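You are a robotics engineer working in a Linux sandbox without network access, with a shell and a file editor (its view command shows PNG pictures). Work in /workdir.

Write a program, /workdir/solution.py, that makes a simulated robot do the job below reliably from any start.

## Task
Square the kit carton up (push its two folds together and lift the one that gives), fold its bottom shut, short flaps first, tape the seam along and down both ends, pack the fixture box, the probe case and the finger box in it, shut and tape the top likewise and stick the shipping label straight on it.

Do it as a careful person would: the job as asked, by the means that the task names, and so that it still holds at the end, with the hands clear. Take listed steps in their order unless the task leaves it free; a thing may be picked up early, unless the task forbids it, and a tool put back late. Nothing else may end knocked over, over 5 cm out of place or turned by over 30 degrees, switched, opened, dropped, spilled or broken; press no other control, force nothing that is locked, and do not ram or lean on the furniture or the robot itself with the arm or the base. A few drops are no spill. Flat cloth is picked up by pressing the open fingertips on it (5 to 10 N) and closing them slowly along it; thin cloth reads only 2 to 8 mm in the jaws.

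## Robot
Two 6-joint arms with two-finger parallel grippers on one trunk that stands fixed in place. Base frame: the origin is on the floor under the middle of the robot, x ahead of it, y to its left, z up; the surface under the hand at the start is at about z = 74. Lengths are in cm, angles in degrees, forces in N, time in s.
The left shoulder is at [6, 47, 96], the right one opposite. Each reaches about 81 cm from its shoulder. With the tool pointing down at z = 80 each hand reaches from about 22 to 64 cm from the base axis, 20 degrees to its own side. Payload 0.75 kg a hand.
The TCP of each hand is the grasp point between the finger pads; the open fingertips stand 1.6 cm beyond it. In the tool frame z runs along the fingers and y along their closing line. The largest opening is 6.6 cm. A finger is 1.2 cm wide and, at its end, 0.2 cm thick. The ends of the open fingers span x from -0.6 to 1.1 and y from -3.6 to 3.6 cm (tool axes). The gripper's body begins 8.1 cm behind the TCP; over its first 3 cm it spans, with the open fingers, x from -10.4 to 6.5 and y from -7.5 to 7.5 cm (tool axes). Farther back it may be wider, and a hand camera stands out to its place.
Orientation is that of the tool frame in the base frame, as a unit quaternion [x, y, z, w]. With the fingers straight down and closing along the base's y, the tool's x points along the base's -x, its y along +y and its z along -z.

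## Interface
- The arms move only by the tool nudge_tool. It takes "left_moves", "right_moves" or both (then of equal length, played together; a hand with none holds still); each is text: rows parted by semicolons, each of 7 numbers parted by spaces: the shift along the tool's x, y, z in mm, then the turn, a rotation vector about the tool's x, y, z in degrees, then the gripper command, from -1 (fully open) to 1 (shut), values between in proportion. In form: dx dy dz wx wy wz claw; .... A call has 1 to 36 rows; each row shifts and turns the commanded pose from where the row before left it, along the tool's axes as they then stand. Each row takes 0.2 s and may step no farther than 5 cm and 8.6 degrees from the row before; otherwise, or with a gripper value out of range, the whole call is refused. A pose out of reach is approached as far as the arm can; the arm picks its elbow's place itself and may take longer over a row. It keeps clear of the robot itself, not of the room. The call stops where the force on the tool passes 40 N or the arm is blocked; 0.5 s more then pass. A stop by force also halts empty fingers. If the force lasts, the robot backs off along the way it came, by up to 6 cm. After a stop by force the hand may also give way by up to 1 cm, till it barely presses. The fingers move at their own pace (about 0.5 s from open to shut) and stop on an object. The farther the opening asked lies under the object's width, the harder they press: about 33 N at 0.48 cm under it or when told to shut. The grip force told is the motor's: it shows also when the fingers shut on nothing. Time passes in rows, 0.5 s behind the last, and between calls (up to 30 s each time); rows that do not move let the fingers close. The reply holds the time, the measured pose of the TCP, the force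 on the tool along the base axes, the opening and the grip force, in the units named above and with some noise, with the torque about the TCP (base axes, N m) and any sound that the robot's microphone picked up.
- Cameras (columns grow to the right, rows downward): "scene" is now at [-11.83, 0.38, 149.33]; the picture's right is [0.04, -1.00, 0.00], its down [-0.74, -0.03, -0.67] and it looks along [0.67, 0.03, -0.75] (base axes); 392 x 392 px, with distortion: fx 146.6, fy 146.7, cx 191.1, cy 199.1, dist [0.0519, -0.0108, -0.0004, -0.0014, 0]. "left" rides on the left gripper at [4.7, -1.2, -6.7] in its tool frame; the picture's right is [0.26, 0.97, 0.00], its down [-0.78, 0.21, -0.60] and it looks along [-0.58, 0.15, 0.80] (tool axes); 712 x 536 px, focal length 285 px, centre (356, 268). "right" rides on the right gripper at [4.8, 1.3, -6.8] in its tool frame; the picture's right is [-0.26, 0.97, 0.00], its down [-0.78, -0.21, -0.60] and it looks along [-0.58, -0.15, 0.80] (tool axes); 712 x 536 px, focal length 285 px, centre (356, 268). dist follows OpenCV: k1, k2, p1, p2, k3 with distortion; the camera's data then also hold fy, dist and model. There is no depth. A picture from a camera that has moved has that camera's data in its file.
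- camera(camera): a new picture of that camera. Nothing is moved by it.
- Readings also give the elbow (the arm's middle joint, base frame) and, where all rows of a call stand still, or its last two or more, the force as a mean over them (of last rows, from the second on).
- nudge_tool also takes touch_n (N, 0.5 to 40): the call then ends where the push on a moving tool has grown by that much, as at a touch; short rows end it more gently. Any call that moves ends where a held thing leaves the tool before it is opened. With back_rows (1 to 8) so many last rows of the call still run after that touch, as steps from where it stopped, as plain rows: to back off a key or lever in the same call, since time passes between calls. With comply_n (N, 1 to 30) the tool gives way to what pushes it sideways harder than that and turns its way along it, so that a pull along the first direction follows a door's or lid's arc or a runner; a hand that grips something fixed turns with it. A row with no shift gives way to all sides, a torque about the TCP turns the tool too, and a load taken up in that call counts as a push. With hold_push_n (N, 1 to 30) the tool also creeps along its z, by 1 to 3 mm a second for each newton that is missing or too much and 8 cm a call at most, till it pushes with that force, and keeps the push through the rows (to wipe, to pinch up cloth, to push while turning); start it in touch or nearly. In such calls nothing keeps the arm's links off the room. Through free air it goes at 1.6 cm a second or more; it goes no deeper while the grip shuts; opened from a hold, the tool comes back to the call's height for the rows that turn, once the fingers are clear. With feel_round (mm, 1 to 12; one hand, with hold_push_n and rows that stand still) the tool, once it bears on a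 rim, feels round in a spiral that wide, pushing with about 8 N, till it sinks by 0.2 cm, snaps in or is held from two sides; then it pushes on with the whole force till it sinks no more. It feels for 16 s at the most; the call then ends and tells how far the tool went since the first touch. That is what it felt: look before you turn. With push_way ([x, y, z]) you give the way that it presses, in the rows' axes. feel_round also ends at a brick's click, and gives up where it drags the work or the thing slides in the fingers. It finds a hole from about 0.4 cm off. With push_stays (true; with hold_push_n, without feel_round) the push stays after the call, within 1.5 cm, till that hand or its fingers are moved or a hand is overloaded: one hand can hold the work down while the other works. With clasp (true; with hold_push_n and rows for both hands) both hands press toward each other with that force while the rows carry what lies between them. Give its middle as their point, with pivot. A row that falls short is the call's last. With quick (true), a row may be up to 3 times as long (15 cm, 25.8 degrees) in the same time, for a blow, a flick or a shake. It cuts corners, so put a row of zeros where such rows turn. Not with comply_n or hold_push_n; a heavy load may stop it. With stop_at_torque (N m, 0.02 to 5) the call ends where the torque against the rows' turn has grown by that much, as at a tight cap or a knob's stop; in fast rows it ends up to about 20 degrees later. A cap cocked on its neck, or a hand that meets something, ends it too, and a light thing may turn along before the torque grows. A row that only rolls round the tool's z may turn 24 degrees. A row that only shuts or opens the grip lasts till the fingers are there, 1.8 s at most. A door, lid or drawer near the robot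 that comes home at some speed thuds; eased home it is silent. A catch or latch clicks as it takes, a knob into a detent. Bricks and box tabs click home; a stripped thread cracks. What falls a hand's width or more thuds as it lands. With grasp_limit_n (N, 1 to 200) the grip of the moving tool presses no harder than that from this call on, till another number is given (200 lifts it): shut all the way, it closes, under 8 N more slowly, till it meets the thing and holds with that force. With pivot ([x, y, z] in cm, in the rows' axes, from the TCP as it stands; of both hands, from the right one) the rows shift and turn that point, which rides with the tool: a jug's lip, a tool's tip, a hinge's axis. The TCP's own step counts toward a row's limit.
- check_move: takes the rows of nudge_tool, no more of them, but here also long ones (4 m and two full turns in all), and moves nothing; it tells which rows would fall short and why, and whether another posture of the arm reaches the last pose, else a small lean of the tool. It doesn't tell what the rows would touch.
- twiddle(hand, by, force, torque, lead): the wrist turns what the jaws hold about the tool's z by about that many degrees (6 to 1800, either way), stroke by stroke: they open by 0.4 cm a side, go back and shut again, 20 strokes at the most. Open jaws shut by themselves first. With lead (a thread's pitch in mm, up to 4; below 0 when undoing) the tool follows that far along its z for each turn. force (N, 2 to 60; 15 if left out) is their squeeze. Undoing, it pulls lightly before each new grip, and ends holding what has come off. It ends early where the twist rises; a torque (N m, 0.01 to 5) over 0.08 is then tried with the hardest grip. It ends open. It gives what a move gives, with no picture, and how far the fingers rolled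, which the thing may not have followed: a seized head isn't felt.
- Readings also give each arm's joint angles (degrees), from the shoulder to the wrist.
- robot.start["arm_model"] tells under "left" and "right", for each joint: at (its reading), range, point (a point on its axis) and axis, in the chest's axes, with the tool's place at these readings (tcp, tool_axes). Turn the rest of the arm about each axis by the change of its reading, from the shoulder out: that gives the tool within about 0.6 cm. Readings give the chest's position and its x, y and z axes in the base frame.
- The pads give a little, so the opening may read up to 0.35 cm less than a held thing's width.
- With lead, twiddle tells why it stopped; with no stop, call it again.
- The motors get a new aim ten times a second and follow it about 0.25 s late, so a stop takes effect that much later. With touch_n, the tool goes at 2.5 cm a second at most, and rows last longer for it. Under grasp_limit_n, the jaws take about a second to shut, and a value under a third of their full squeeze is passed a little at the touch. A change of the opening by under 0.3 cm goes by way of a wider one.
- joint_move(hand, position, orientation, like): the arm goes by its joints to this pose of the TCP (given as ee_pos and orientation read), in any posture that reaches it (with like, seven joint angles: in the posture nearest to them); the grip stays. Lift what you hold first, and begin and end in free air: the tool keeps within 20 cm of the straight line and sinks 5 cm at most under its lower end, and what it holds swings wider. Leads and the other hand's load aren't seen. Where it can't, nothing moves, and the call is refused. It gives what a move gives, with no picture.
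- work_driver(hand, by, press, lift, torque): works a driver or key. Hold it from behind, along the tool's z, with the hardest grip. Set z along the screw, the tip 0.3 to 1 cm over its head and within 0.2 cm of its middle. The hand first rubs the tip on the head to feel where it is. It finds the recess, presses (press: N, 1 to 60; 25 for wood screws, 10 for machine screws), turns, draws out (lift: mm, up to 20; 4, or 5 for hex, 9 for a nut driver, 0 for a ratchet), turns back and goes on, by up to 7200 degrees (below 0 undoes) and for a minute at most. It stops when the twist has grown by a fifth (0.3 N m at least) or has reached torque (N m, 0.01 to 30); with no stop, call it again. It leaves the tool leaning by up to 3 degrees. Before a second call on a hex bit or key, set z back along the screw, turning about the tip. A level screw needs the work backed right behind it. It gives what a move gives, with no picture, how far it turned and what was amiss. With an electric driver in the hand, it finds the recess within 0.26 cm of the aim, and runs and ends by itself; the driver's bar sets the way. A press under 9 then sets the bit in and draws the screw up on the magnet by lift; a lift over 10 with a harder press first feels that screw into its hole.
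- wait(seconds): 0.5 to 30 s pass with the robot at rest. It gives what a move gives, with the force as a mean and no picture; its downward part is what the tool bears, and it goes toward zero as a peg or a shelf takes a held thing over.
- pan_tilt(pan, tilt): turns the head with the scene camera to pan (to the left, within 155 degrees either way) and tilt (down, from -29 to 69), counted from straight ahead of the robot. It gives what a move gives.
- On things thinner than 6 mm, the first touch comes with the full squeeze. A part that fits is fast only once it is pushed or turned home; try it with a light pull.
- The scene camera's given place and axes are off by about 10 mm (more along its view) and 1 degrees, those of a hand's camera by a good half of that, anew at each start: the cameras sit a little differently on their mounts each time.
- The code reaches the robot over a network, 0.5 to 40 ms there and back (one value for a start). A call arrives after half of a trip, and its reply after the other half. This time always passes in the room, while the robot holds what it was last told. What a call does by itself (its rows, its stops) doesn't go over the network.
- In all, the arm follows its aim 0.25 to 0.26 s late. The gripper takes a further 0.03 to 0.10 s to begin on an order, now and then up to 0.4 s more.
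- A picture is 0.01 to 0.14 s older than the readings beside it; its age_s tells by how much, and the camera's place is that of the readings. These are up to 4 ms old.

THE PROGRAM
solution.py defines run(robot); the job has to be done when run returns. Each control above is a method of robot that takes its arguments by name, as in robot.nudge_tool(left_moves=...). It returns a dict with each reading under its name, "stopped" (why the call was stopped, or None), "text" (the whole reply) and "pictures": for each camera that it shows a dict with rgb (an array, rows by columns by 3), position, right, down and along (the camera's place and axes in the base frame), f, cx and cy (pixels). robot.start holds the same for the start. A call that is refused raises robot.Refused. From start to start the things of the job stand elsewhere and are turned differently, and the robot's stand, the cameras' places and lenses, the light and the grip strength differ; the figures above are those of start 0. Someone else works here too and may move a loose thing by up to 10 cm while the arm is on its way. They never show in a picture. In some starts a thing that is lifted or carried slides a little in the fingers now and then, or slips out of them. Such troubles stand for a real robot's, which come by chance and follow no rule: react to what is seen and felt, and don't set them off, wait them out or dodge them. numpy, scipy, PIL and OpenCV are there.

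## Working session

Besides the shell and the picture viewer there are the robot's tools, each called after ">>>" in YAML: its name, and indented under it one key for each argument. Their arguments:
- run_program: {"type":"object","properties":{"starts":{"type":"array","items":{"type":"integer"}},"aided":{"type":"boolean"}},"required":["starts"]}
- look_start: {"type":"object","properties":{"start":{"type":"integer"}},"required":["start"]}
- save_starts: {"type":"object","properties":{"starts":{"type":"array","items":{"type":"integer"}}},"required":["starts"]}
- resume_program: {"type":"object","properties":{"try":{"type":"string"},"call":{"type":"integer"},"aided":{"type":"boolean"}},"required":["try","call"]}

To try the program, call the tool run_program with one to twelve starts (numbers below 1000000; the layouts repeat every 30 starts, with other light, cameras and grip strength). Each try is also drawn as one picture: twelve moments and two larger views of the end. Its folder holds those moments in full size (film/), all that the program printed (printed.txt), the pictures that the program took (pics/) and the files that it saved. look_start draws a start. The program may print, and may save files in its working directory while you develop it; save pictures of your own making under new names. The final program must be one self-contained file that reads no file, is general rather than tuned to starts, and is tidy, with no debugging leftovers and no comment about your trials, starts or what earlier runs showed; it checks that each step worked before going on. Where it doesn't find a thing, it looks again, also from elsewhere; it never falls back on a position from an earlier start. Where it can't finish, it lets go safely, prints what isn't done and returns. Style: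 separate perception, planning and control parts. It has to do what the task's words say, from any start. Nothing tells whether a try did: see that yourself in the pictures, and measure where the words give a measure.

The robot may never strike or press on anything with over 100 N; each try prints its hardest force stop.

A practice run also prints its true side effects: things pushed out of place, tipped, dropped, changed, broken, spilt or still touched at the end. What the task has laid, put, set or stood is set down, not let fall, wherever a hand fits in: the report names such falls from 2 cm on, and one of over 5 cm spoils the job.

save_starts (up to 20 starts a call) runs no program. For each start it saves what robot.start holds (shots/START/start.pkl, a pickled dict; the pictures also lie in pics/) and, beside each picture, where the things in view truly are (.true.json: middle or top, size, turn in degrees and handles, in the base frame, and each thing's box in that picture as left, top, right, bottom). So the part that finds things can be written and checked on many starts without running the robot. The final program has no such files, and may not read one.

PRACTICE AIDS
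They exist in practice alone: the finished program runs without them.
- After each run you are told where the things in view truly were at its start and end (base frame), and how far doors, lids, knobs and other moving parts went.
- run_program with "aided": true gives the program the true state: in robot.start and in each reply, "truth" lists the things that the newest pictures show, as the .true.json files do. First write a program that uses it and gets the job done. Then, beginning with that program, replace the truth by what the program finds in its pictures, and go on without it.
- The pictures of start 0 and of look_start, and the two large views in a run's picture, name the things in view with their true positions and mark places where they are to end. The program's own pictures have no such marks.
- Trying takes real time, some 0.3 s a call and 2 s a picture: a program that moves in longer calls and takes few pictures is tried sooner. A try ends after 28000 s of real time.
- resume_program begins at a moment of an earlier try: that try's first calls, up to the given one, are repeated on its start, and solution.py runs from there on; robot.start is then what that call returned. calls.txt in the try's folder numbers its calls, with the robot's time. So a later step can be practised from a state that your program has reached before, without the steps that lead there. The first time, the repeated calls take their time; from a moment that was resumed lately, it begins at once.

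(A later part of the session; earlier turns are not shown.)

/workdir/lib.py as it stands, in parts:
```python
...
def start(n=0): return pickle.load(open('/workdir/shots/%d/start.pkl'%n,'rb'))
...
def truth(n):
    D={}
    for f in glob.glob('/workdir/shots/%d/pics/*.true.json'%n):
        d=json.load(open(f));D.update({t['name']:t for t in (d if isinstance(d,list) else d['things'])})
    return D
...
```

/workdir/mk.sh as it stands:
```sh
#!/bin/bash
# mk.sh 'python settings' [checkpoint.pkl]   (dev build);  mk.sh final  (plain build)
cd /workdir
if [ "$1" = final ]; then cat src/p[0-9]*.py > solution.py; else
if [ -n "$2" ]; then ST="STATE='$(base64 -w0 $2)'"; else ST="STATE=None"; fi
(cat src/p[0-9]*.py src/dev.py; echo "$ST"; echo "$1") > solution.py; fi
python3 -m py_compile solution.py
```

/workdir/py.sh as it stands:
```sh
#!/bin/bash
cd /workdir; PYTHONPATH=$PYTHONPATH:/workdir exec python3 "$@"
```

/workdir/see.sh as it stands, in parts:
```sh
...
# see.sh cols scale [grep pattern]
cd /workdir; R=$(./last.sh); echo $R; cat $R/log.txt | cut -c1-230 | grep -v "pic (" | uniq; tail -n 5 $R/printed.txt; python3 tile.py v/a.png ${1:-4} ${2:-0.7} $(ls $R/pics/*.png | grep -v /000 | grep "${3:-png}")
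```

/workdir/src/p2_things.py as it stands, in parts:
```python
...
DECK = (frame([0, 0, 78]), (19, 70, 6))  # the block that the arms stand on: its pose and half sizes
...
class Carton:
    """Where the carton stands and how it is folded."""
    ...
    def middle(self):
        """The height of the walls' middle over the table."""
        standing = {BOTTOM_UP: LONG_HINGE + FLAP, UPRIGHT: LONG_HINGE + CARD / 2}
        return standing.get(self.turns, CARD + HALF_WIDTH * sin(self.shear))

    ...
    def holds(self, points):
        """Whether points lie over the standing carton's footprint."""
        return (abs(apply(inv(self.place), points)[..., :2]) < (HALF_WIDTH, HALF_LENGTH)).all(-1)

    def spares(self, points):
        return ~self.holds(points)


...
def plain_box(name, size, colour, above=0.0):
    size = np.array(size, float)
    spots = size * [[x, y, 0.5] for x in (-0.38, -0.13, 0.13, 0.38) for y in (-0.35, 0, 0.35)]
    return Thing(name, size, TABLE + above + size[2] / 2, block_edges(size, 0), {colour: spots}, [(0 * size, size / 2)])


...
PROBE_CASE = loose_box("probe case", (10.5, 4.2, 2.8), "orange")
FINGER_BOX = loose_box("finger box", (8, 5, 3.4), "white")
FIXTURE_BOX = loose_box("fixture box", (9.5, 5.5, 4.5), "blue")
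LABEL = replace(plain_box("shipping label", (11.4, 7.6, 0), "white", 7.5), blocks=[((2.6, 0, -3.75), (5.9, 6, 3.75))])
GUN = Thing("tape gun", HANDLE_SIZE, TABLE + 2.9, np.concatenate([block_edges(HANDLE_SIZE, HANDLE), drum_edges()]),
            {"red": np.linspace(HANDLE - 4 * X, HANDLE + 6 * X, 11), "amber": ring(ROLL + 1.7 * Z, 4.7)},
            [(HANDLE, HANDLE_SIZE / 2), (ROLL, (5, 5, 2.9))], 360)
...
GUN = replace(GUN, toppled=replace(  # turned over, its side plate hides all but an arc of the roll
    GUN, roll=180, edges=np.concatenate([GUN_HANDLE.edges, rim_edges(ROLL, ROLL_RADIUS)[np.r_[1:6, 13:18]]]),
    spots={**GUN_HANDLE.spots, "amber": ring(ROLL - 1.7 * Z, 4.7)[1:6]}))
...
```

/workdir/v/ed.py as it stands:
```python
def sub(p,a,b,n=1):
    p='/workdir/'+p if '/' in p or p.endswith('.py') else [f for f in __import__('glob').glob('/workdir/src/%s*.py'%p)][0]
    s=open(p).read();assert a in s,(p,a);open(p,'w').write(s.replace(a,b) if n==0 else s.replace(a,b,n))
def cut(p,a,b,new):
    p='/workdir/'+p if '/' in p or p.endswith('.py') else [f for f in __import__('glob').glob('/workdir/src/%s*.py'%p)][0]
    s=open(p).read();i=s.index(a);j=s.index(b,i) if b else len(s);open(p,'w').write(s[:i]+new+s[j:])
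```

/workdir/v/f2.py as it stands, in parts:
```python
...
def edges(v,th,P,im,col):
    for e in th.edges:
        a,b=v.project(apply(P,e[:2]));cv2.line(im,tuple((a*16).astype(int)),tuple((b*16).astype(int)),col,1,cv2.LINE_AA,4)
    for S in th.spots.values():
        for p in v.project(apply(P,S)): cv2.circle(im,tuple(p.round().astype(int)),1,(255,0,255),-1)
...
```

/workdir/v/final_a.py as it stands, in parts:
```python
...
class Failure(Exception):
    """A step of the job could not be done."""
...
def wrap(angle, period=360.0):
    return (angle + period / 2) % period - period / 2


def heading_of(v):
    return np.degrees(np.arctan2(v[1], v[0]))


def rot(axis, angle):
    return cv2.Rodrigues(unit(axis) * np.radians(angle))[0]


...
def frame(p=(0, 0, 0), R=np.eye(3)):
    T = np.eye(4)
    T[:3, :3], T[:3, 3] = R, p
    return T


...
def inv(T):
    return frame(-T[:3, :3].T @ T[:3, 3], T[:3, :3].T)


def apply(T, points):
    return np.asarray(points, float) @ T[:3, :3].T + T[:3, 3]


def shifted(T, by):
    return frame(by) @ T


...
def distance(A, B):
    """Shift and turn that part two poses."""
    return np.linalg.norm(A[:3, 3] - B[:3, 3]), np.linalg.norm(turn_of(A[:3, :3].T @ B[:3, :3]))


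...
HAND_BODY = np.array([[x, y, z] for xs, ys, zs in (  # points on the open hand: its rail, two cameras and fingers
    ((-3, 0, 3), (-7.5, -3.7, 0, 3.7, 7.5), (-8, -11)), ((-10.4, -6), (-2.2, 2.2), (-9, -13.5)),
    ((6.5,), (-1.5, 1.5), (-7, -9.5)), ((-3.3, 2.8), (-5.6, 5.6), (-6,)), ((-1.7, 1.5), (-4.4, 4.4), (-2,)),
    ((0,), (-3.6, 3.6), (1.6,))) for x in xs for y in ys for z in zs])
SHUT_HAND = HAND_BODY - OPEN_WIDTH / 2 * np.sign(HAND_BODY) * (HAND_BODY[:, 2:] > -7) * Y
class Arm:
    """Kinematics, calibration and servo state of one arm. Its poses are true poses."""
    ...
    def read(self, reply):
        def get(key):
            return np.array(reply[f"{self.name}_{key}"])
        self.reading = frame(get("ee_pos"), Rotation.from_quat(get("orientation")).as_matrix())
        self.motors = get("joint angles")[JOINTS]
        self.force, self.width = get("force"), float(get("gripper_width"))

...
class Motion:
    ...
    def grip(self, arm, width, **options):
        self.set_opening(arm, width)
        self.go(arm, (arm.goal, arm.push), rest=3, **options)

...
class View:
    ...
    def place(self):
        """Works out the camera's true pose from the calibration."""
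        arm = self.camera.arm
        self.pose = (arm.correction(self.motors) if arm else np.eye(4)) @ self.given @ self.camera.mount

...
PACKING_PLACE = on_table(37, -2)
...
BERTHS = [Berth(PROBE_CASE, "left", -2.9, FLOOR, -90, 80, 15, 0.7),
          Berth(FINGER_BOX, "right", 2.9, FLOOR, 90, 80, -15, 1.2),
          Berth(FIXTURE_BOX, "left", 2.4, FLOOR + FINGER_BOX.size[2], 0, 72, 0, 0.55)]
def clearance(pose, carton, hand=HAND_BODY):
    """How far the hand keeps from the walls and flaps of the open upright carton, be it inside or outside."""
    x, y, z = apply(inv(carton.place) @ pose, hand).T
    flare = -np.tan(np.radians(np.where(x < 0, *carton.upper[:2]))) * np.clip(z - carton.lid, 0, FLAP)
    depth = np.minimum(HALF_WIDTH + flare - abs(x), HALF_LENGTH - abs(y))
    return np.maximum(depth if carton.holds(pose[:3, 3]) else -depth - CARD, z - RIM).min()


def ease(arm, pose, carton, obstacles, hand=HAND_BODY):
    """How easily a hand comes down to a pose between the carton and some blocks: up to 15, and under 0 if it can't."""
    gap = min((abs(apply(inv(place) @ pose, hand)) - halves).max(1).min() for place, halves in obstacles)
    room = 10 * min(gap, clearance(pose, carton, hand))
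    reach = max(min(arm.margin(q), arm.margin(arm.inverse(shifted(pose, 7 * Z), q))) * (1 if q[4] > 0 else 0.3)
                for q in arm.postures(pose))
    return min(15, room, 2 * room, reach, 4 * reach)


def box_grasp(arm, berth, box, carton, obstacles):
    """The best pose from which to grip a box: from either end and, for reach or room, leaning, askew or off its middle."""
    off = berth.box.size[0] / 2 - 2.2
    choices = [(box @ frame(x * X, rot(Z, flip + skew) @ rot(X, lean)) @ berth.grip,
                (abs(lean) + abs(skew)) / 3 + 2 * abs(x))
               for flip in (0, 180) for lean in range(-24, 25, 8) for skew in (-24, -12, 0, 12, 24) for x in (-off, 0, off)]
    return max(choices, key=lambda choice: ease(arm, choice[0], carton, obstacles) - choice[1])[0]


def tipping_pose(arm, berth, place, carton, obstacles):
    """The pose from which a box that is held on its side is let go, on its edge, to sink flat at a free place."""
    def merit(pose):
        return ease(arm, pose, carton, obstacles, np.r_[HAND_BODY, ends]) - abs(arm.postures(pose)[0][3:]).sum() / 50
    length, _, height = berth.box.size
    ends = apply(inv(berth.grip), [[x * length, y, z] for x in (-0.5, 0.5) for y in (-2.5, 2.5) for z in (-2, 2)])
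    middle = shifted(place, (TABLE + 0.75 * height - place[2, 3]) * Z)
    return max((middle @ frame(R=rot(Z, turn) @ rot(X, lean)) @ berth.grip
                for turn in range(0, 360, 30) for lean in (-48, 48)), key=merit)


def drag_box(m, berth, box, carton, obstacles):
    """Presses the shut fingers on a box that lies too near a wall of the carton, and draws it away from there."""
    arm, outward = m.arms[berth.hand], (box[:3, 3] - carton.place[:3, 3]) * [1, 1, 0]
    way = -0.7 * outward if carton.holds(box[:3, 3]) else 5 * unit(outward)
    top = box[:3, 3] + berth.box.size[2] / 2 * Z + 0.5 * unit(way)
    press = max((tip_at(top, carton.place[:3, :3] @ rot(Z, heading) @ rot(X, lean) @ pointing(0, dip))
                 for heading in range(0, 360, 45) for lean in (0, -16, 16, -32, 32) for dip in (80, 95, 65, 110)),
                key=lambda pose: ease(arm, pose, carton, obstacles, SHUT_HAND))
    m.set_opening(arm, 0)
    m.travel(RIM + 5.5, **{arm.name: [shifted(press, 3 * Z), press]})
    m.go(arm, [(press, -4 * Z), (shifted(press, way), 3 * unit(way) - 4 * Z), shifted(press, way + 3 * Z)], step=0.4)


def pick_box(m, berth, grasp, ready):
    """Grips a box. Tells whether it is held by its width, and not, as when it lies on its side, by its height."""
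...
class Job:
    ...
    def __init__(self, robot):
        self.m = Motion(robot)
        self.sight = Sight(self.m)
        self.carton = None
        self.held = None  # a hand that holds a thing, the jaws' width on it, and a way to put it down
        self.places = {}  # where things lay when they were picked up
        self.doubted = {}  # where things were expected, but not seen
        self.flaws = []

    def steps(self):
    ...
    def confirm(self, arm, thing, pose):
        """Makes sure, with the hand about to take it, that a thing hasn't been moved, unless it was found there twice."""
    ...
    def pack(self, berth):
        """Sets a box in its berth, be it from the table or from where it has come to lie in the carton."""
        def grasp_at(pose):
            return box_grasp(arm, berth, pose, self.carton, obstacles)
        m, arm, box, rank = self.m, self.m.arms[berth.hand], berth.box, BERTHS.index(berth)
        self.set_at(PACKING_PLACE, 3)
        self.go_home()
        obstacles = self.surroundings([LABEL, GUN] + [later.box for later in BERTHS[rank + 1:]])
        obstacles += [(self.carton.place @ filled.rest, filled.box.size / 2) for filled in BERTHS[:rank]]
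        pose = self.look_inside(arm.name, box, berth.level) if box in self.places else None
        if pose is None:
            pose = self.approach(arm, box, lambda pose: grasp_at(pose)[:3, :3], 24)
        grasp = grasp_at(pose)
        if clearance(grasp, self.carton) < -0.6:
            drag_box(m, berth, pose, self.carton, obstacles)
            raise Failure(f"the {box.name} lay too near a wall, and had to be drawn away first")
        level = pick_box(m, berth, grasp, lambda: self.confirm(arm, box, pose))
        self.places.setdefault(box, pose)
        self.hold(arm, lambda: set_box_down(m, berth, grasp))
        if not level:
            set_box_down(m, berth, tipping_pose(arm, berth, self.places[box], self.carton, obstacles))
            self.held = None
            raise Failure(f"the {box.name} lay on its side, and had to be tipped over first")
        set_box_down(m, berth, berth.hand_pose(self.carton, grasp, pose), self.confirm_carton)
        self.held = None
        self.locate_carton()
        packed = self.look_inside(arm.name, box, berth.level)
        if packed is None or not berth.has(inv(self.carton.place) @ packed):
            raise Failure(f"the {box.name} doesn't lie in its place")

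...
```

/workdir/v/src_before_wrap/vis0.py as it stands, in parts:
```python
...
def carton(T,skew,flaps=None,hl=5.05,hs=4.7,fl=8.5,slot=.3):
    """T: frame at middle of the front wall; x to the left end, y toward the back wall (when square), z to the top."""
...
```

View /workdir/v/a.png

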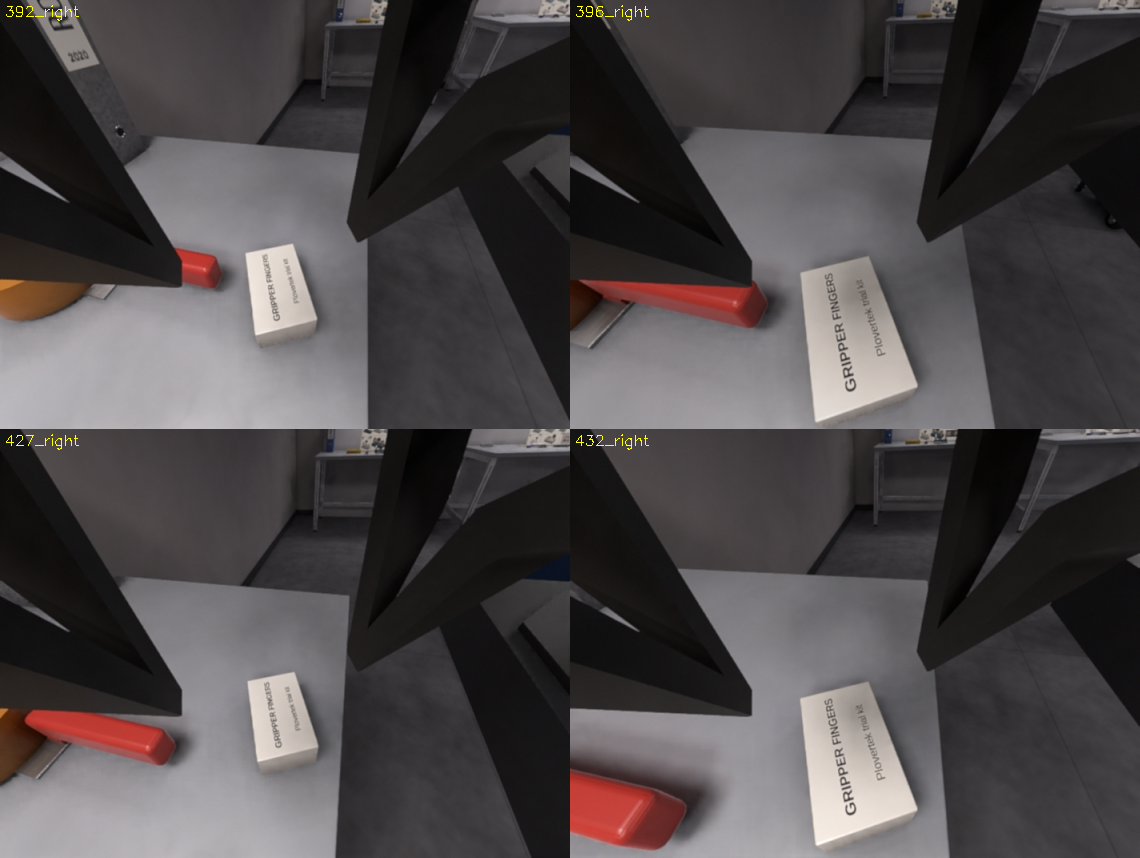

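```bash
cd /workdir; cat > t.py <<'E'
from lib import *
GUNS=pickle.load(open('/tmp/guns.pkl','rb'));GUNS[29]=frame([52,-38,76.9],rot(Z,10));GUNS[7][0,3]=64
c=Carton(PACKING_PLACE,3,88,(90,)*4,(-15,-15,0,0))
def job(n):
    st=start(n);T=truth(n);P={GUN:GUNS[n]};o=[]
    for th in (PROBE_CASE,FINGER_BOX,FIXTURE_BOX,LABEL):
        t=T.get(th.name) or truth(0)[th.name];P[th]=frame([*t['centre'][:2],th.height],rot(Z,wrap(t['yaw']+(90 if th is LABEL else 0),180)))
    for k,b in enumerate(BERTHS):
        arm=Arm(b.hand,st);ob=[DECK]+[(P[th]@frame(m),h) for th in [LABEL,GUN]+[l.box for l in BERTHS[k+1:]] for m,h in th.blocks]
        g=box_grasp(arm,b,P[b.box],c,ob,[]);D=inv(P[b.box])@g@inv(b.grip)
        gap=nearest(ob,g)[0]
        lean=np.degrees(np.arccos(min(1,D[2,2])))
        if gap<1.3 or lean>1 or abs(D[0,3])>.1 or abs(D[1,0])>.05: o.append('%s x%.0f lean%.0f skew%.0f gap%.1f cl%.1f ease%.0f'%(b.box.name[:3],D[0,3],lean,wrap(heading_of(D[:3,0]),180),gap,clearance(g,c),ease(arm,g,c,ob)))
    return n,o
from multiprocessing import Pool
for n,o in Pool(2).map(job,range(30)):
    if o: print(n,*o,sep=' | ')
E
cat > e.py <<'E'
from ed import *
sub('p2','''LABEL = replace(plain_box("shipping label", (11.4, 7.6, 0), "white", 7.5), blocks=[((2.6, 0, -3.75), (5.9, 6, 3.75))])
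''','''LABEL = replace(plain_box("shipping label", (11.4, 7.6, 0), "white", 7.5),  # its feeder, the peel bar and its free end
                blocks=[((2.6, 0, -3.75), (5.9, 6, 3.75)), ((-3.8, 0, -3.75), (0.9, 6, 3.9)), ((-4, 0, -3.75), (1.7, 3.8, 3.9))])
''')
sub('p2','''blocks=[((2.6, 0, -3.75), (5.9, 6, 3.75)), ((-3.8, 0, -3.75), (0.9, 6, 3.9)), ((-4, 0, -3.75), (1.7, 3.8, 3.9))])''','''blocks=[((1.9, 0, -3.7), (6.6, 6, 3.9)), ((-4, 0, -3.7), (1.7, 3.8, 3.9))])''')
sub('p2','# its feeder, the peel bar and its free end','# on its feeder, with an end sticking out')
sub('p3','''((-3.3, 2.8), (-5.6, 5.6), (-6,)), ((-1.7, 1.5), (-4.4, 4.4), (-2,)),
    ((0,), (-3.6, 3.6), (1.6,)))''','''((-3.3, 0, 2.8), (-5.6, 5.6), (-6,)), ((-2.5, 0, 2.1), (-5, 5), (-4,)),
    ((-1.7, 1.5), (-4.4, 4.4), (-2,)), ((0,), (-3.6, 3.6), (1.6,)))''')
sub('p7','''def ease(arm, pose, carton, obstacles, hand=HAND_BODY):''','''def nearest(obstacles, pose, hand=HAND_BODY):
    """How far the hand keeps from the nearest of some blocks, and that block's pose."""
    return min((((abs(apply(inv(place) @ pose, hand)) - halves).max(1).min(), place) for place, halves in obstacles),
               key=lambda found: found[0])


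def ease(arm, pose, carton, obstacles, hand=HAND_BODY):''')
sub('p7','''    gap = min((abs(apply(inv(place) @ pose, hand)) - halves).max(1).min() for place, halves in obstacles)
    room = 10 * min(gap, clearance(pose, carton, hand))
''','''    room = 10 * min(nearest(obstacles, pose, hand)[0], clearance(pose, carton, hand))
''')
cut('p7','def box_grasp(','def tipping_pose','''def box_grasp(arm, berth, box, carton, obstacles, missed):
    """The best pose from which to grip a box: from either end and, for reach or room, leaning, askew or off its middle.

    Poses like those in which the hand has missed it count for less.
    """
    def merit(choice):
        pose, cost = choice
        alike = sum(max(np.divide(distance(pose, other), (2, 14))) < 1 for other in missed)
        return ease(arm, pose, carton, obstacles) - cost - 7 * alike
    off = berth.box.size[0] / 2 - 2.2
    choices = [(box @ frame(x * X, rot(Z, flip + skew) @ rot(X, lean)) @ berth.grip,
                (abs(lean) + abs(skew)) / 3 + 2 * abs(x))
               for flip in (0, 180) for lean in range(-24, 25, 8) for skew in (-24, -12, 0, 12, 24) for x in (-off, 0, off)]
    return max(choices, key=merit)[0]


''')
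sub('p7','''def drag_box(m, berth, box, carton, obstacles):
    """Presses the shut fingers on a box that lies too near a wall of the carton, and draws it away from there."""
    arm, outward = m.arms[berth.hand], (box[:3, 3] - carton.place[:3, 3]) * [1, 1, 0]
''','''def drag_box(m, berth, box, hindrance, carton, obstacles):
    """Presses the shut fingers on a box, and draws it away from the carton's wall or the thing that hinders a grip."""
    arm, outward = m.arms[berth.hand], (box[:3, 3] - hindrance[:3, 3]) * [1, 1, 0]
''')
sub('p8','''            return box_grasp(arm, berth, pose, self.carton, obstacles)
''','''            return box_grasp(arm, berth, pose, self.carton, obstacles, self.missed)
''')
cut('p8','        if clearance(grasp, self.carton) < -0.6:','        self.places.setdefault(box, pose)','''        gap, neighbour = nearest(obstacles, grasp)
        walled, hemmed = clearance(grasp, self.carton) < -0.6, gap < 0 and self.carton.spares(pose[:3, 3])
        if walled or hemmed:
            drag_box(m, berth, pose, self.carton.place if walled else neighbour, self.carton, obstacles)
            raise Failure(f"the {box.name} lay too near something, and had to be drawn away first")
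        self.missed.append(grasp)
        level = pick_box(m, berth, grasp, lambda: self.confirm(arm, box, pose))
        self.missed.clear()
''')
sub('p8','''        self.flaws = []
''','''        self.missed = []  # grasps that have not yet brought a box up
        self.flaws = []
''')
E
PYTHONPATH=v python3 e.py; export OMP_NUM_THREADS=1; time ./py.sh t.py
```

```text
0 | pro x-0 lean8 skew0 gap1.1 cl8.9 ease11
1 | pro x-0 lean24 skew-12 gap1.0 cl6.7 ease9
3 | pro x0 lean8 skew0 gap1.5 cl12.1 ease15
5 | fix x0 lean8 skew0 gap1.4 cl9.6 ease14
6 | pro x0 lean16 skew0 gap1.5 cl8.4 ease15
11 | fin x2 lean0 skew-12 gap1.5 cl12.4 ease15
12 | fin x-0 lean8 skew0 gap1.7 cl19.5 ease15
14 | fin x-0 lean8 skew0 gap1.8 cl9.5 ease15
15 | pro x0 lean8 skew0 gap1.3 cl10.2 ease13
16 | fix x-0 lean8 skew0 gap6.8 cl20.6 ease14
21 | pro x-0 lean16 skew0 gap1.6 cl7.9 ease15
23 | pro x-0 lean8 skew0 gap1.8 cl16.5 ease15
24 | fix x-0 lean16 skew0 gap3.5 cl18.0 ease15
25 | fin x0 lean16 skew0 gap1.7 cl6.5 ease15 | fix x0 lean8 skew0 gap5.0 cl13.6 ease15
27 | pro x0 lean8 skew0 gap0.3 cl14.9 ease3
29 | pro x-0 lean8 skew0 gap1.8 cl11.7 ease15
real	0m7.249s
user	0m12.507s
sys	0m0.183s
```

```bash
cd /workdir; cat > e.py <<'E'
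from ed import *
cut('p7','def drag_box(','    top = box[:3, 3] + berth','''def way_out(arm, berth, box, carton, obstacles):
    """The shift that brings a box to where it is easier to grip, and not near the table's front edge."""
    def merit(way):
        moved = shifted(box, way)
        grip = max(ease(arm, moved @ frame(R=rot(Z, flip)) @ berth.grip, carton, obstacles) for flip in (0, 180))
        passage = min(nearest(obstacles, shifted(box, share * way), berth.box.edges[:, 0])[0] for share in (0.5, 1))
        return min(grip, 10 * passage) - np.linalg.norm(way) / 2
    if carton.holds(box[:3, 3]):
        return (carton.place[:3, 3] - box[:3, 3]) * [0.7, 0.7, 0]
    ways = [length * rot(Z, heading) @ X for length in (3, 5, 7) for heading in range(0, 360, 20)]
    return max((way for way in ways if way[0] > min(0, 30 - box[0, 3])), key=merit)


def drag_box(m, berth, box, carton, obstacles):
    """Presses the shut fingers on a box that lies too near something, and draws it away from there."""
    arm = m.arms[berth.hand]
    way = way_out(arm, berth, box, carton, obstacles)
''')
sub('p7','berth.box.edges[:, 0])[0] for share','berth.box.corners)[0] for share') if 0 else None
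sub('p7','''def nearest(obstacles, pose, hand=HAND_BODY):
    """How far the hand keeps from the nearest of some blocks, and that block's pose."""
    return min((((abs(apply(inv(place) @ pose, hand)) - halves).max(1).min(), place) for place, halves in obstacles),
               key=lambda found: found[0])
''','''def gap_to(obstacles, pose, body=HAND_BODY):
    """How far the points of a body keep from some blocks."""
    return min((abs(apply(inv(place) @ pose, body)) - halves).max(1).min() for place, halves in obstacles)
''')
sub('p7','nearest(obstacles, pose, hand)[0]','gap_to(obstacles, pose, hand)')
sub('p7','''        passage = min(nearest(obstacles, shifted(box, share * way), berth.box.edges[:, 0])[0] for share in (0.5, 1))
        return min(grip, 10 * passage) - np.linalg.norm(way) / 2
''','''        passage = min(gap_to(obstacles, shifted(box, share * way), rim) for share in (0.5, 1))
        return min(grip, 10 * passage) - np.linalg.norm(way) / 2
''')
sub('p7','''    ways = [length * rot''','''    rim = berth.box.size * [[x, y, 0] for x in np.linspace(-0.5, 0.5, 7) for y in (-0.5, 0.5)]
    ways = [length * rot''')
cut('p8','        gap, neighbour = nearest(obstacles, grasp)','            raise Failure(f"the {box.name} lay too near something','''        hemmed = self.carton.spares(pose[:3, 3]) and gap_to(obstacles, grasp) < 0.7 and not self.dragged
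        self.dragged = hemmed or clearance(grasp, self.carton) < -0.6
        if self.dragged:
            drag_box(m, berth, pose, self.carton, obstacles)
''')
sub('p8','''        self.flaws = []
''','''        self.dragged = False  # whether the last try at a box only drew it clear
        self.flaws = []
''')
E
PYTHONPATH=v python3 e.py; python3 - <<'E'
s=open('/workdir/t.py').read().replace('nearest(ob,g)[0]','gap_to(ob,g)').replace("    return n,o","""        if gap<1.3:
            w=way_out(arm,b,P[b.box],c,ob);Q=shifted(P[b.box],w);g=box_grasp(arm,b,Q,c,ob,[]);o.append('WAY %s gap %.1f'%(w,gap_to(ob,g)))
    return n,o""").replace('range(30)','[0,1,15,27]')
open('/workdir/t.py','w').write(s)
E
export OMP_NUM_THREADS=1; ./py.sh t.py; sed -n '/def pack/,/def stick_label/p' src/p8_job.py; ./mk.sh 'VERBOSE={"drag_box","pick_box"};STOP=9;TRIES=4'
```

```text
0 | pro x-0 lean8 skew0 gap1.1 cl8.9 ease11 | WAY [-0.87 -4.92  0.  ] gap 1.9
1 | pro x-0 lean24 skew-12 gap1.0 cl6.7 ease9 | WAY [-6.58 -2.39  0.  ] gap 2.9
15 | pro x0 lean8 skew0 gap1.3 cl10.2 ease13 | WAY [3. 0. 0.] gap 1.8
27 | pro x0 lean8 skew0 gap0.3 cl14.9 ease3 | WAY [-2.82 -1.03  0.  ] gap 1.5
    def pack(self, berth):
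        """Sets a box in its berth, be it from the table or from where it has come to lie in the carton."""
        def grasp_at(pose):
            return box_grasp(arm, berth, pose, self.carton, obstacles, self.missed)
        m, arm, box, rank = self.m, self.m.arms[berth.hand], berth.box, BERTHS.index(berth)
        self.set_at(PACKING_PLACE, 3)
        self.go_home()
        obstacles = self.surroundings([LABEL, GUN] + [later.box for later in BERTHS[rank + 1:]])
        obstacles += [(self.carton.place @ filled.rest, filled.box.size / 2) for filled in BERTHS[:rank]]
        pose = self.look_inside(arm.name, box, berth.level) if box in self.places else None
        if pose is None:
            pose = self.approach(arm, box, lambda pose: grasp_at(pose)[:3, :3], 24)
        grasp = grasp_at(pose)
        hemmed = self.carton.spares(pose[:3, 3]) and gap_to(obstacles, grasp) < 0.7 and not self.dragged
        self.dragged = hemmed or clearance(grasp, self.carton) < -0.6
        if self.dragged:
            drag_box(m, berth, pose, self.carton, obstacles)
            raise Failure(f"the {box.name} lay too near something, and had to be drawn away first")
        self.missed.append(grasp)
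        level = pick_box(m, berth, grasp, lambda: self.confirm(arm, box, pose))
        self.missed.clear()
        self.places.setdefault(box, pose)
        self.hold(arm, lambda: set_box_down(m, berth, grasp))
        if not level:
            set_box_down(m, berth, tipping_pose(arm, berth, self.places[box], self.carton, obstacles))
            self.held = None
            raise Failure(f"the {box.name} lay on its side, and had to be tipped over first")
        set_box_down(m, berth, berth.hand_pose(self.carton, grasp, pose), self.confirm_carton)
        self.held = None
        self.locate_carton()
        packed = self.look_inside(arm.name, box, berth.level)
        if packed is None or not berth.has(inv(self.carton.place) @ packed):
            raise Failure(f"the {box.name} doesn't lie in its place")

    def stick_label(self):
```

>>> run_program:
  starts: [27,1]
  aided: true

```text
start 27: the program ran to its end; ended at 638 s after 345 calls; force stops 0; side effects: none; picture: runs/091_start27/film.png
truly, at the start (base frame, cm): kit carton middle [43.0, 8.5, 74.2], turned -90.0 degrees; fixture box middle [32.5, 40.1, 76.2], turned -88.0 degrees; kit carton inside top [38.5, 8.5, 82.8], turned -90.0 degrees; probe case middle [43.5, 34.1, 75.4], turned -82.0 degrees; finger box middle [28.0, -37.7, 75.7], turned -84.0 degrees; shipping label middle [54.0, 36.3, 81.5], turned -105.0 degrees; label feeder middle [56.5, 35.6, 77.7], turned -105.0 degrees; kit carton back bottom flap middle [33.6, -8.5, 75.2], turned to 0.0 degrees (shut 90.0, open 0.0); kit carton back wall middle [43.0, -8.5, 75.2], turned to 178.0 degrees (shut 90.0, open 0.0); kit carton front bottom flap middle [33.6, 8.5, 74.2], turned to 0.0 degrees (shut 90.0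, open 0.0); kit carton left wall middle [43.0, 12.0, 74.9], turned to 2.0 degrees (shut 90.0, open 0.0); kit carton left bottom flap middle [34.0, 12.0, 74.9], turned to 0.0 degrees (shut 90.0, open 0.0); kit carton left top flap middle [52.0, 12.0, 74.9], turned to 0.0 degrees (shut 90.0, open 0.0); kit carton back top flap middle [52.4, -8.5, 75.2], turned to 0.0 degrees (shut 90.0, open 0.0); kit carton front top flap middle [52.4, 8.5, 74.2], turned to 0.0 degrees (shut 90.0, open 0.0)
truly, at the end (base frame, cm): kit carton middle [44.5, -3.3, 79.2], turned -96.0 degrees; fixture box middle [32.5, 40.1, 76.2], turned -88.0 degrees; kit carton inside top [35.9, -2.4, 74.8], turned -96.0 degrees; probe case middle [33.2, -2.4, 76.1], turned -97.0 degrees; finger box middle [28.0, -37.7, 75.7], turned -84.0 degrees; shipping label middle [54.0, 36.3, 81.5], turned -105.0 degrees; kit carton back top flap middle [26.1, -2.0, 88.5], turned to -15.4 degrees (shut 90.0, open 0.0); kit carton left top flap middle [37.1, 9.4, 88.2], turned to 0.0 degrees (shut 90.0, open 0.0); kit carton right top flap middle [34.6, -14.9, 88.2], turned to -0.0 degrees (shut 90.0, open 0.0); kit carton front top flap middle [45.7, -3.5, 88.5], turned to -15.1 degrees (shut 90.0, open 0.0); kit carton back wall middle [27.2, -2.2, 79.2], turned to 92.3 degrees (shut 90.0, open 0.0); kit carton left wall middle [37.1, 9.4, 79.2], turned to 87.7 degrees (shut 90.0, open 0.0); kit carton right wall middle [34.6, -14.9, 79.2], turned to 87.7 degrees (shut 90.0, open 0.0); kit carton left bottom flap middle [36.9, 5.1, 74.6], turned to 89.9 degrees (shut 90.0, open 0.0); kit carton back bottom flap middle [31.5, -2.6, 74.2], turned to 90.1 degrees (shut 90.0, open 0.0); kit carton front bottom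 flap middle [40.2, -2.9, 74.2], turned to 90.2 degrees (shut 90.0, open 0.0)
truly, parts that move: kit carton back bottom flap turns from 90 (shut) to 0 (open) degrees: 0 at the start, -4 to 90.3 on the way, 90.1 at the end; kit carton back wall turns from 90 (shut) to 0 (open) degrees: 178 at the start, 88.8 to 178 on the way, 92.3 at the end; kit carton front bottom flap turns from 90 (shut) to 0 (open) degrees: 0 at the start, -1.4 to 90.4 on the way, 90.2 at the end; kit carton left wall turns from 90 (shut) to 0 (open) degrees: 2 at the start, 2 to 91.2 on the way, 87.7 at the end; kit carton left bottom flap turns from 90 (shut) to 0 (open) degrees: 0 at the start, 0 to 172 on the way, 89.9 at the end; kit carton left top flap turns from 90 (shut) to 0 (open) degrees: 0 at the start, 0 to 0 on the way, 0 at the end; kit carton back top flap turns from 90 (shut) to 0 (open) degrees: 0 at the start, -36.7 to 3.4 on the way, -15.4 at the end; kit carton front top flap turns from 90 (shut) to 0 (open) degrees: 0 at the start, -36.2 to 0.8 on the way, -15.1 at the end

start 1: the program ran to its end; ended at 783 s after 461 calls; force stops 0; side effects: none; picture: runs/091_start1/film.png
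truly, at the start (base frame, cm): kit carton middle [43.0, 3.5, 74.2], turned -90.0 degrees; fixture box middle [30.1, 26.3, 76.2], turned 98.0 degrees; kit carton inside top [38.5, 3.5, 82.8], turned -90.0 degrees; probe case middle [63.9, 19.1, 75.4], turned -93.0 degrees; finger box middle [35.7, -32.4, 75.7], turned -115.0 degrees; shipping label middle [50.7, 30.0, 81.5], turned -88.0 degrees; kit carton back bottom flap middle [33.6, -13.5, 75.2], turned to 0.0 degrees (shut 90.0, open 0.0); kit carton back wall middle [43.0, -13.5, 75.2], turned to 178.0 degrees (shut 90.0, open 0.0); label feeder middle [53.3, 30.1, 77.7], turned -88.0 degrees; kit carton left wall middle [43.0, 7.0, 74.9], turned to 2.0 degrees (shut 90.0, open 0.0); kit carton left bottom flap middle [34.0, 7.0, 74.9], turned to 0.0 degrees (shut 90.0, open 0.0); kit carton front bottom flap middle [33.6, 3.5, 74.2], turned to 0.0 degrees (shut 90.0, open 0.0); kit carton left top flap middle [52.0, 7.0, 74.9], turned to 0.0 degrees (shut 90.0, open 0.0); kit carton back top flap middle [52.4, -13.5, 75.2], turned to 0.0 degrees (shut 90.0, open 0.0); kit carton front top flap middle [52.4, 3.5, 74.2], turned to 0.0 degrees (shut 90.0, open 0.0)
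truly, at the end (base frame, cm): kit carton middle [36.0, -6.1, 79.2], turned -90.0 degrees; fixture box middle [30.1, 26.3, 76.2], turned 98.0 degrees; kit carton inside top [27.3, -6.1, 74.8], turned -90.0 degrees; probe case middle [59.2, 19.6, 75.4], turned -119.0 degrees; finger box middle [35.7, -32.4, 75.7], turned -115.0 degrees; shipping label middle [50.7, 30.0, 81.5], turned -88.0 degrees; kit carton right wall middle [27.3, -18.6, 79.2], turned to 87.7 degrees (shut 90.0, open 0.0); kit carton left wall middle [27.3, 5.8, 79.2], turned to 87.7 degrees (shut 90.0, open 0.0); kit carton right top flap middle [27.3, -18.6, 88.2], turned to -0.0 degrees (shut 90.0, open 0.0); kit carton left top flap middle [27.2, 5.8, 88.2], turned to 0.0 degrees (shut 90.0, open 0.0); kit carton right bottom flap middle [27.2, -14.3, 74.6], turned to 89.9 degrees (shut 90.0, open 0.0); kit carton left bottom flap middle [27.4, 1.5, 74.6], turned to 89.9 degrees (shut 90.0, open 0.0); kit carton back wall middle [18.6, -6.8, 79.2], turned to 92.3 degrees (shut 90.0, open 0.0); kit carton back bottom flap middle [22.9, -6.7, 74.2], turned to 90.1 degrees (shut 90.0, open 0.0); kit carton front bottom flap middle [31.7, -6.1, 74.2], turned to 90.2 degrees (shut 90.0, open 0.0); kit carton front top flap middle [35.1, -6.1, 88.5], turned to 11.4 degrees (shut 90.0, open 0.0)
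truly, parts that move: kit carton back bottom flap turns from 90 (shut) to 0 (open) degrees: 0 at the start, -5 to 90.3 on the way, 90.1 at the end; kit carton back wall turns from 90 (shut) to 0 (open) degrees: 178 at the start, 87.9 to 178 on the way, 92.3 at the end; kit carton left wall turns from 90 (shut) to 0 (open) degrees: 2 at the start, 2 to 92.1 on the way, 87.7 at the end; kit carton left bottom flap turns from 90 (shut) to 0 (open) degrees: 0 at the start, 0 to 172 on the way, 89.9 at the end; kit carton front bottom flap turns from 90 (shut) to 0 (open) degrees: 0 at the start, -1.4 to 90.4 on the way, 90.2 at the end; kit carton left top flap turns from 90 (shut) to 0 (open) degrees: 0 at the start, 0 to 0 on the way, 0 at the end; kit carton back top flap turns from 90 (shut) to 0 (open) degrees: 0 at the start, -34.8 to 5.5 on the way, -13.7 at the end; kit carton front top flap turns from 90 (shut) to 0 (open) degrees: 0 at the start, -34 to 33.1 on the way, 11.4 at the end
Trying to pack the probe case: a move was stopped (stopped in row 2 (left hand): the held thing left the tool; the commanded pose is now the measured one).
Trying to pack the probe case: the probe case lay too near something, and had to be drawn away first.
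Trying to pack the probe case: the carton has been moved.
```

```bash
cd /workdir; for s in 27 1; do sed -n '/^STEP 8/,$p' runs/091_start$s/log.txt | cut -c1-170; grep -c FAIL runs/091_start$s/log.txt; done; cat > ends.py <<'E'
import sys,glob,cv2,numpy as np
rows=[]
for r in sys.argv[1:]:
    P=sorted(glob.glob(r+'/pics/*.png'),key=lambda f:int(f.split('/')[-1].split('_')[0]))
    L=[f for f in P if f.endswith('left.png')];R=[f for f in P if f.endswith('right.png')]
    ims=[cv2.resize(cv2.imread(f)[::-1,::-1],None,fx=.6,fy=.6,interpolation=cv2.INTER_AREA) for f in (L[-1],R[-1])]
    e=cv2.imread(r+'/film.png')[600:1000,120:520];e=cv2.imread(sorted(glob.glob(r+'/film/*'))[-1]);h,w=e.shape[:2]
    e=cv2.resize(e[int(h*.27):int(h*.62),int(w*.25):int(w*.8)],(500,ims[0].shape[0]),interpolation=cv2.INTER_CUBIC)
    row=np.hstack(ims+[e]);cv2.putText(row,r.split('start')[-1],(4,20),0,.7,(0,255,255),2);rows.append(row)
cv2.imwrite('/workdir/v/a.png',np.vstack(rows))
E
python3 ends.py runs/090_start{46,49,53,58,59}
```

```text
STEP 8 pack the probe case call 287 t=565
  #302 see probe case scene 0.76 [43.6 34.6 75.4] -80 t0 | ([43.5, 34.1, 75.4], -82.0, 0)
  #307 see probe case hand 0.66 [43.3 34.5 75.4] -80 t0 | ([43.5, 34.1, 75.4], -82.0, 0)
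  #313 see probe case hand 0.48 [43.3 34.2 75.4] -80 t0 | ([43.5, 34.1, 75.4], -82.0, 0)
  #313 see probe case hand 0.47 [43.6 32.1 75.4] -80 t0 | ([43.5, 34.1, 75.4], -82.0, 0)
     #314 pick_box l p[42.7 34.6 80.2] e[-0.2 -0.1 -0.1] 1d F[1 0 2] w6.6 | bt=-15 ft=-15 lb=90 lw=88 rb=90 [35.8 -2.8 79.2]
     #315 pick_box l p[42.6 34.7 76.6] e[-0.3 -0.1 0.2] 1d F[-8 3 19] w6.6 | bt=-15 ft=-15 lb=90 lw=88 rb=90 [35.8 -2.8 79.2]
     #316 pick_box l p[42.5 34.7 76.3] e[-0.4 -0.1 -0. ] 1d F[-4 1 10] w4.5 | bt=-15 ft=-15 lb=90 lw=88 rb=90 [35.8 -2.8 79.2]
     #317 pick_box l p[42.3 34.7 77.9] e[-0.6 -0.1 -0.4] 1d F[ 0 -1 -4] w4.4 | bt=-15 ft=-15 lb=90 lw=88 rb=90 [35.8 -2.8 79.2]
  #322 fit 1 1.00 scene [ 0.01 -0.05]
  #334 fit 2 0.99 (36.3 -2.4) -5.5 t3 sh88 [87 88 92 92] [-15 -15 0 1] | bb=90 bt=-15 ft=-15 lb=90 lw=88 rb=90 [35.8 -2.8 79.2]
  inside probe case 0.68 [-2.6  0.   2.2] 89 | true (array([-2.7,  0.1,  2.1]), -91.0, 0)
END before 9 call 345
calls 345 t 637.5 cpu 33
0
STEP 8 pack the probe case call 294 t=552
  #310 see probe case scene 0.78 [65.2 18.6 75.4] -92 t0 | ([63.9, 19.1, 75.4], -93.0, 0)
  #315 see probe case hand 0.60 [64.6 19.  75.4] 88 t0 | ([63.9, 19.1, 75.4], -93.0, 0)
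  #323 see probe case hand 0.56 [64.9 18.9 75.4] 88 t0 | ([63.9, 19.1, 75.4], -93.0, 0)
  #323 see probe case hand 0.53 [64.9 19.1 75.4] 88 t0 | ([63.9, 19.1, 75.4], -93.0, 0)
     #324 pick_box l p[64.3 18.8 81. ] e[ 0.1 -0.3 0.7] 1d F[1 0 2] w6.6 | bt=-14 fb=90 ft=-14 lb=90 lw=88
   AUDIT #325 left margin 4 at [ 32.  67.  37. -24.  61. 131.] step 1
     #325 pick_box l p[64.3 18.9 76.8] e[ 0. -0.2 0.5] 1d F[-11 7 2] w6.6 | bt=-14 fb=90 ft=-14 lb=90 lw=88
     #326 pick_box l p[64.5 18.8 76.9] e[ 0.2 -0.3 0.6] 1d F[-2 1 2] w4.5 | bt=-14 fb=90 ft=-14 lb=90 lw=88
   AUDIT #327 left margin 4 at [ 32.  67.  37. -24.  61. 131.] step 1
   #327 ! stopped in row 2 (left hand): the held thing left the tool; the commanded pose is now the measured one
     #327 pick_box l p[64.1 18.9 77.8] e[0. 0. 0.] 0d F[-8 5 1] w0.0 | bt=-14 fb=90 ft=-14 lb=90 lw=88
FAIL a move was stopped (stopped in row 2 (left hand): the held thing left the tool; the commanded pose is now the measured one)
     #327 l p[64.1 18.9 77.8] e[0. 0. 0.] 0d F[-8 5 1] w0.0 r p[ 30. -30. 101.8] e[-0.2 0.2 0. ] 1d F[1 2 1] w6.6 | bt=-14 fb=90 ft=-14 lb=90 lw=88
  #340 fit 2 1.00 (37.0 -2.3) -4.0 t3 sh88 [90 88 92 92] [-15 -15 2 -1] | bb=90 bt=-14 ft=-14 lb=90 lw=88 rb=90 [36.3 -2.2 79.2]
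STEP 8 pack the probe case call 340 t=617
  #356 see probe case scene 0.67 [65.4 19.8 75.4] -64 t0 | ([66.7, 19.2, 75.4], -90.0, 0)
  #364 see probe case hand 0.59 [67.1 19.2 75.4] -88 t0 | ([66.7, 19.2, 75.4], -90.0, 0)
     #370 drag_box l p[58.3 19. 80.3] e[-0.5 -0.1 -0.9] 1d F[ 1 -2 -3] w0.0 | bt=-14 fb=90 ft=-14 lb=90 lw=88 rb=90
FAIL the probe case lay too near something, and had to be drawn away first
     #370 l p[58.3 19. 80.3] e[-0.5 -0.1 -0.9] 1d F[ 1 -2 -3] w0.0 r p[ 29.8 -30.2 101.1] e[-0.4 -0.2 -0.6] 1d F[0 0 1] w6.6 | bt=-14 fb=90 ft=-14 lb=90 lw=88 rb=90
  #385 fit 2 1.00 (37.0 -2.3) -3.9 t3 sh88 [90 88 92 92] [-14 -15 2 -1] | bb=90 bt=-14 ft=-14 lb=90 lw=88 rb=90 [36.3 -2.2 79.2]
STEP 8 pack the probe case call 385 t=679
  #399 see probe case scene 0.78 [60.5 18.7 75.4] 61 t0 | ([59.4, 18.8, 75.4], -113.0, 0)
  #406 see probe case hand 0.65 [60.1 18.6 75.4] 68 t0 | ([59.4, 18.8, 75.4], -113.0, 0)
  #412 see probe case hand 0.54 [60.1 18.2 75.4] 68 t0 | ([59.4, 18.8, 75.4], -113.0, 0)
  #412 see probe case hand 0.51 [60.1 18.  75.4] 68 t0 | ([59.4, 18.8, 75.4], -113.0, 0)
     #413 pick_box l p[59.7 18.7 79.9] e[-0.2 0.3 -0.5] 1d F[ 2 -1 1] w6.6 | bt=-14 fb=90 ft=-14 lb=90 lw=88 rb=90
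     #414 pick_box l p[59.8 18.8 76. ] e[-0.1 0.4 -0.4] 0d F[ 1 -2 2] w6.6 | bt=-14 fb=90 ft=-14 lb=90 lw=88 rb=90
     #415 pick_box l p[59.8 18.8 75.9] e[-0.1 0.4 -0.5] 0d F[-8 3 3] w4.3 | bt=-14 fb=90 ft=-14 lb=90 lw=88 rb=90
     #416 pick_box l p[59.6 18.6 77.1] e[-0.2 0.2 -1.3] 1d F[ 2 -2 -6] w4.3 | bt=-14 fb=90 ft=-14 lb=90 lw=88 rb=90
  #425 fit 1 0.81 scene [-3.49 -4.38]
FAIL the carton has been moved
     #425 l p[33. 0.1 98.3] e[-0.2 -0.1 0. ] 0d F[ 0 -1 -4] w4.1 r p[ 30. -30.2 101.8] e[-0.2 -0.1 0. ] 1d F[2 1 0] w6.6 | bb=90 bt=-14 fb=90 ft=11 lb=90 lw=88 [27.3 -6.4
   AUDIT #427 left margin -4 at [ 53.  52.  11.  20. 117. -31.] step 10
   AUDIT #428 left margin -4 at [ 53.  52.  11.  20. 117. -31.] step 21
  #453 fit 2 0.72 (27.7 -6.4) -0.2 t3 sh87 [90 88 92 92] [ -7 -13 1 -1] | bb=90 bt=-14 ft=11 lb=90 lw=88 rb=90 [27.3 -6.4 79.2]
STEP 8 pack the probe case call 453 t=773
  #461 fit 1 0.91 scene [5.44 0.29]
FAIL the carton has been moved
     #461 l p[27.7 9.4 82.7] e[-0.1 0.1 0. ] 0d F[ 4 -4 -3] w0.0 r p[ 27.5 -22.2 82.8] e[-0.2 -0. 0.1] 1d F[ 2 2 -3] w6.6 | bb=90 fb=90 ft=11 lb=90 lw=88 rb=90 [27.3 -6.4
calls 461 t 782.9 cpu 45
4
```

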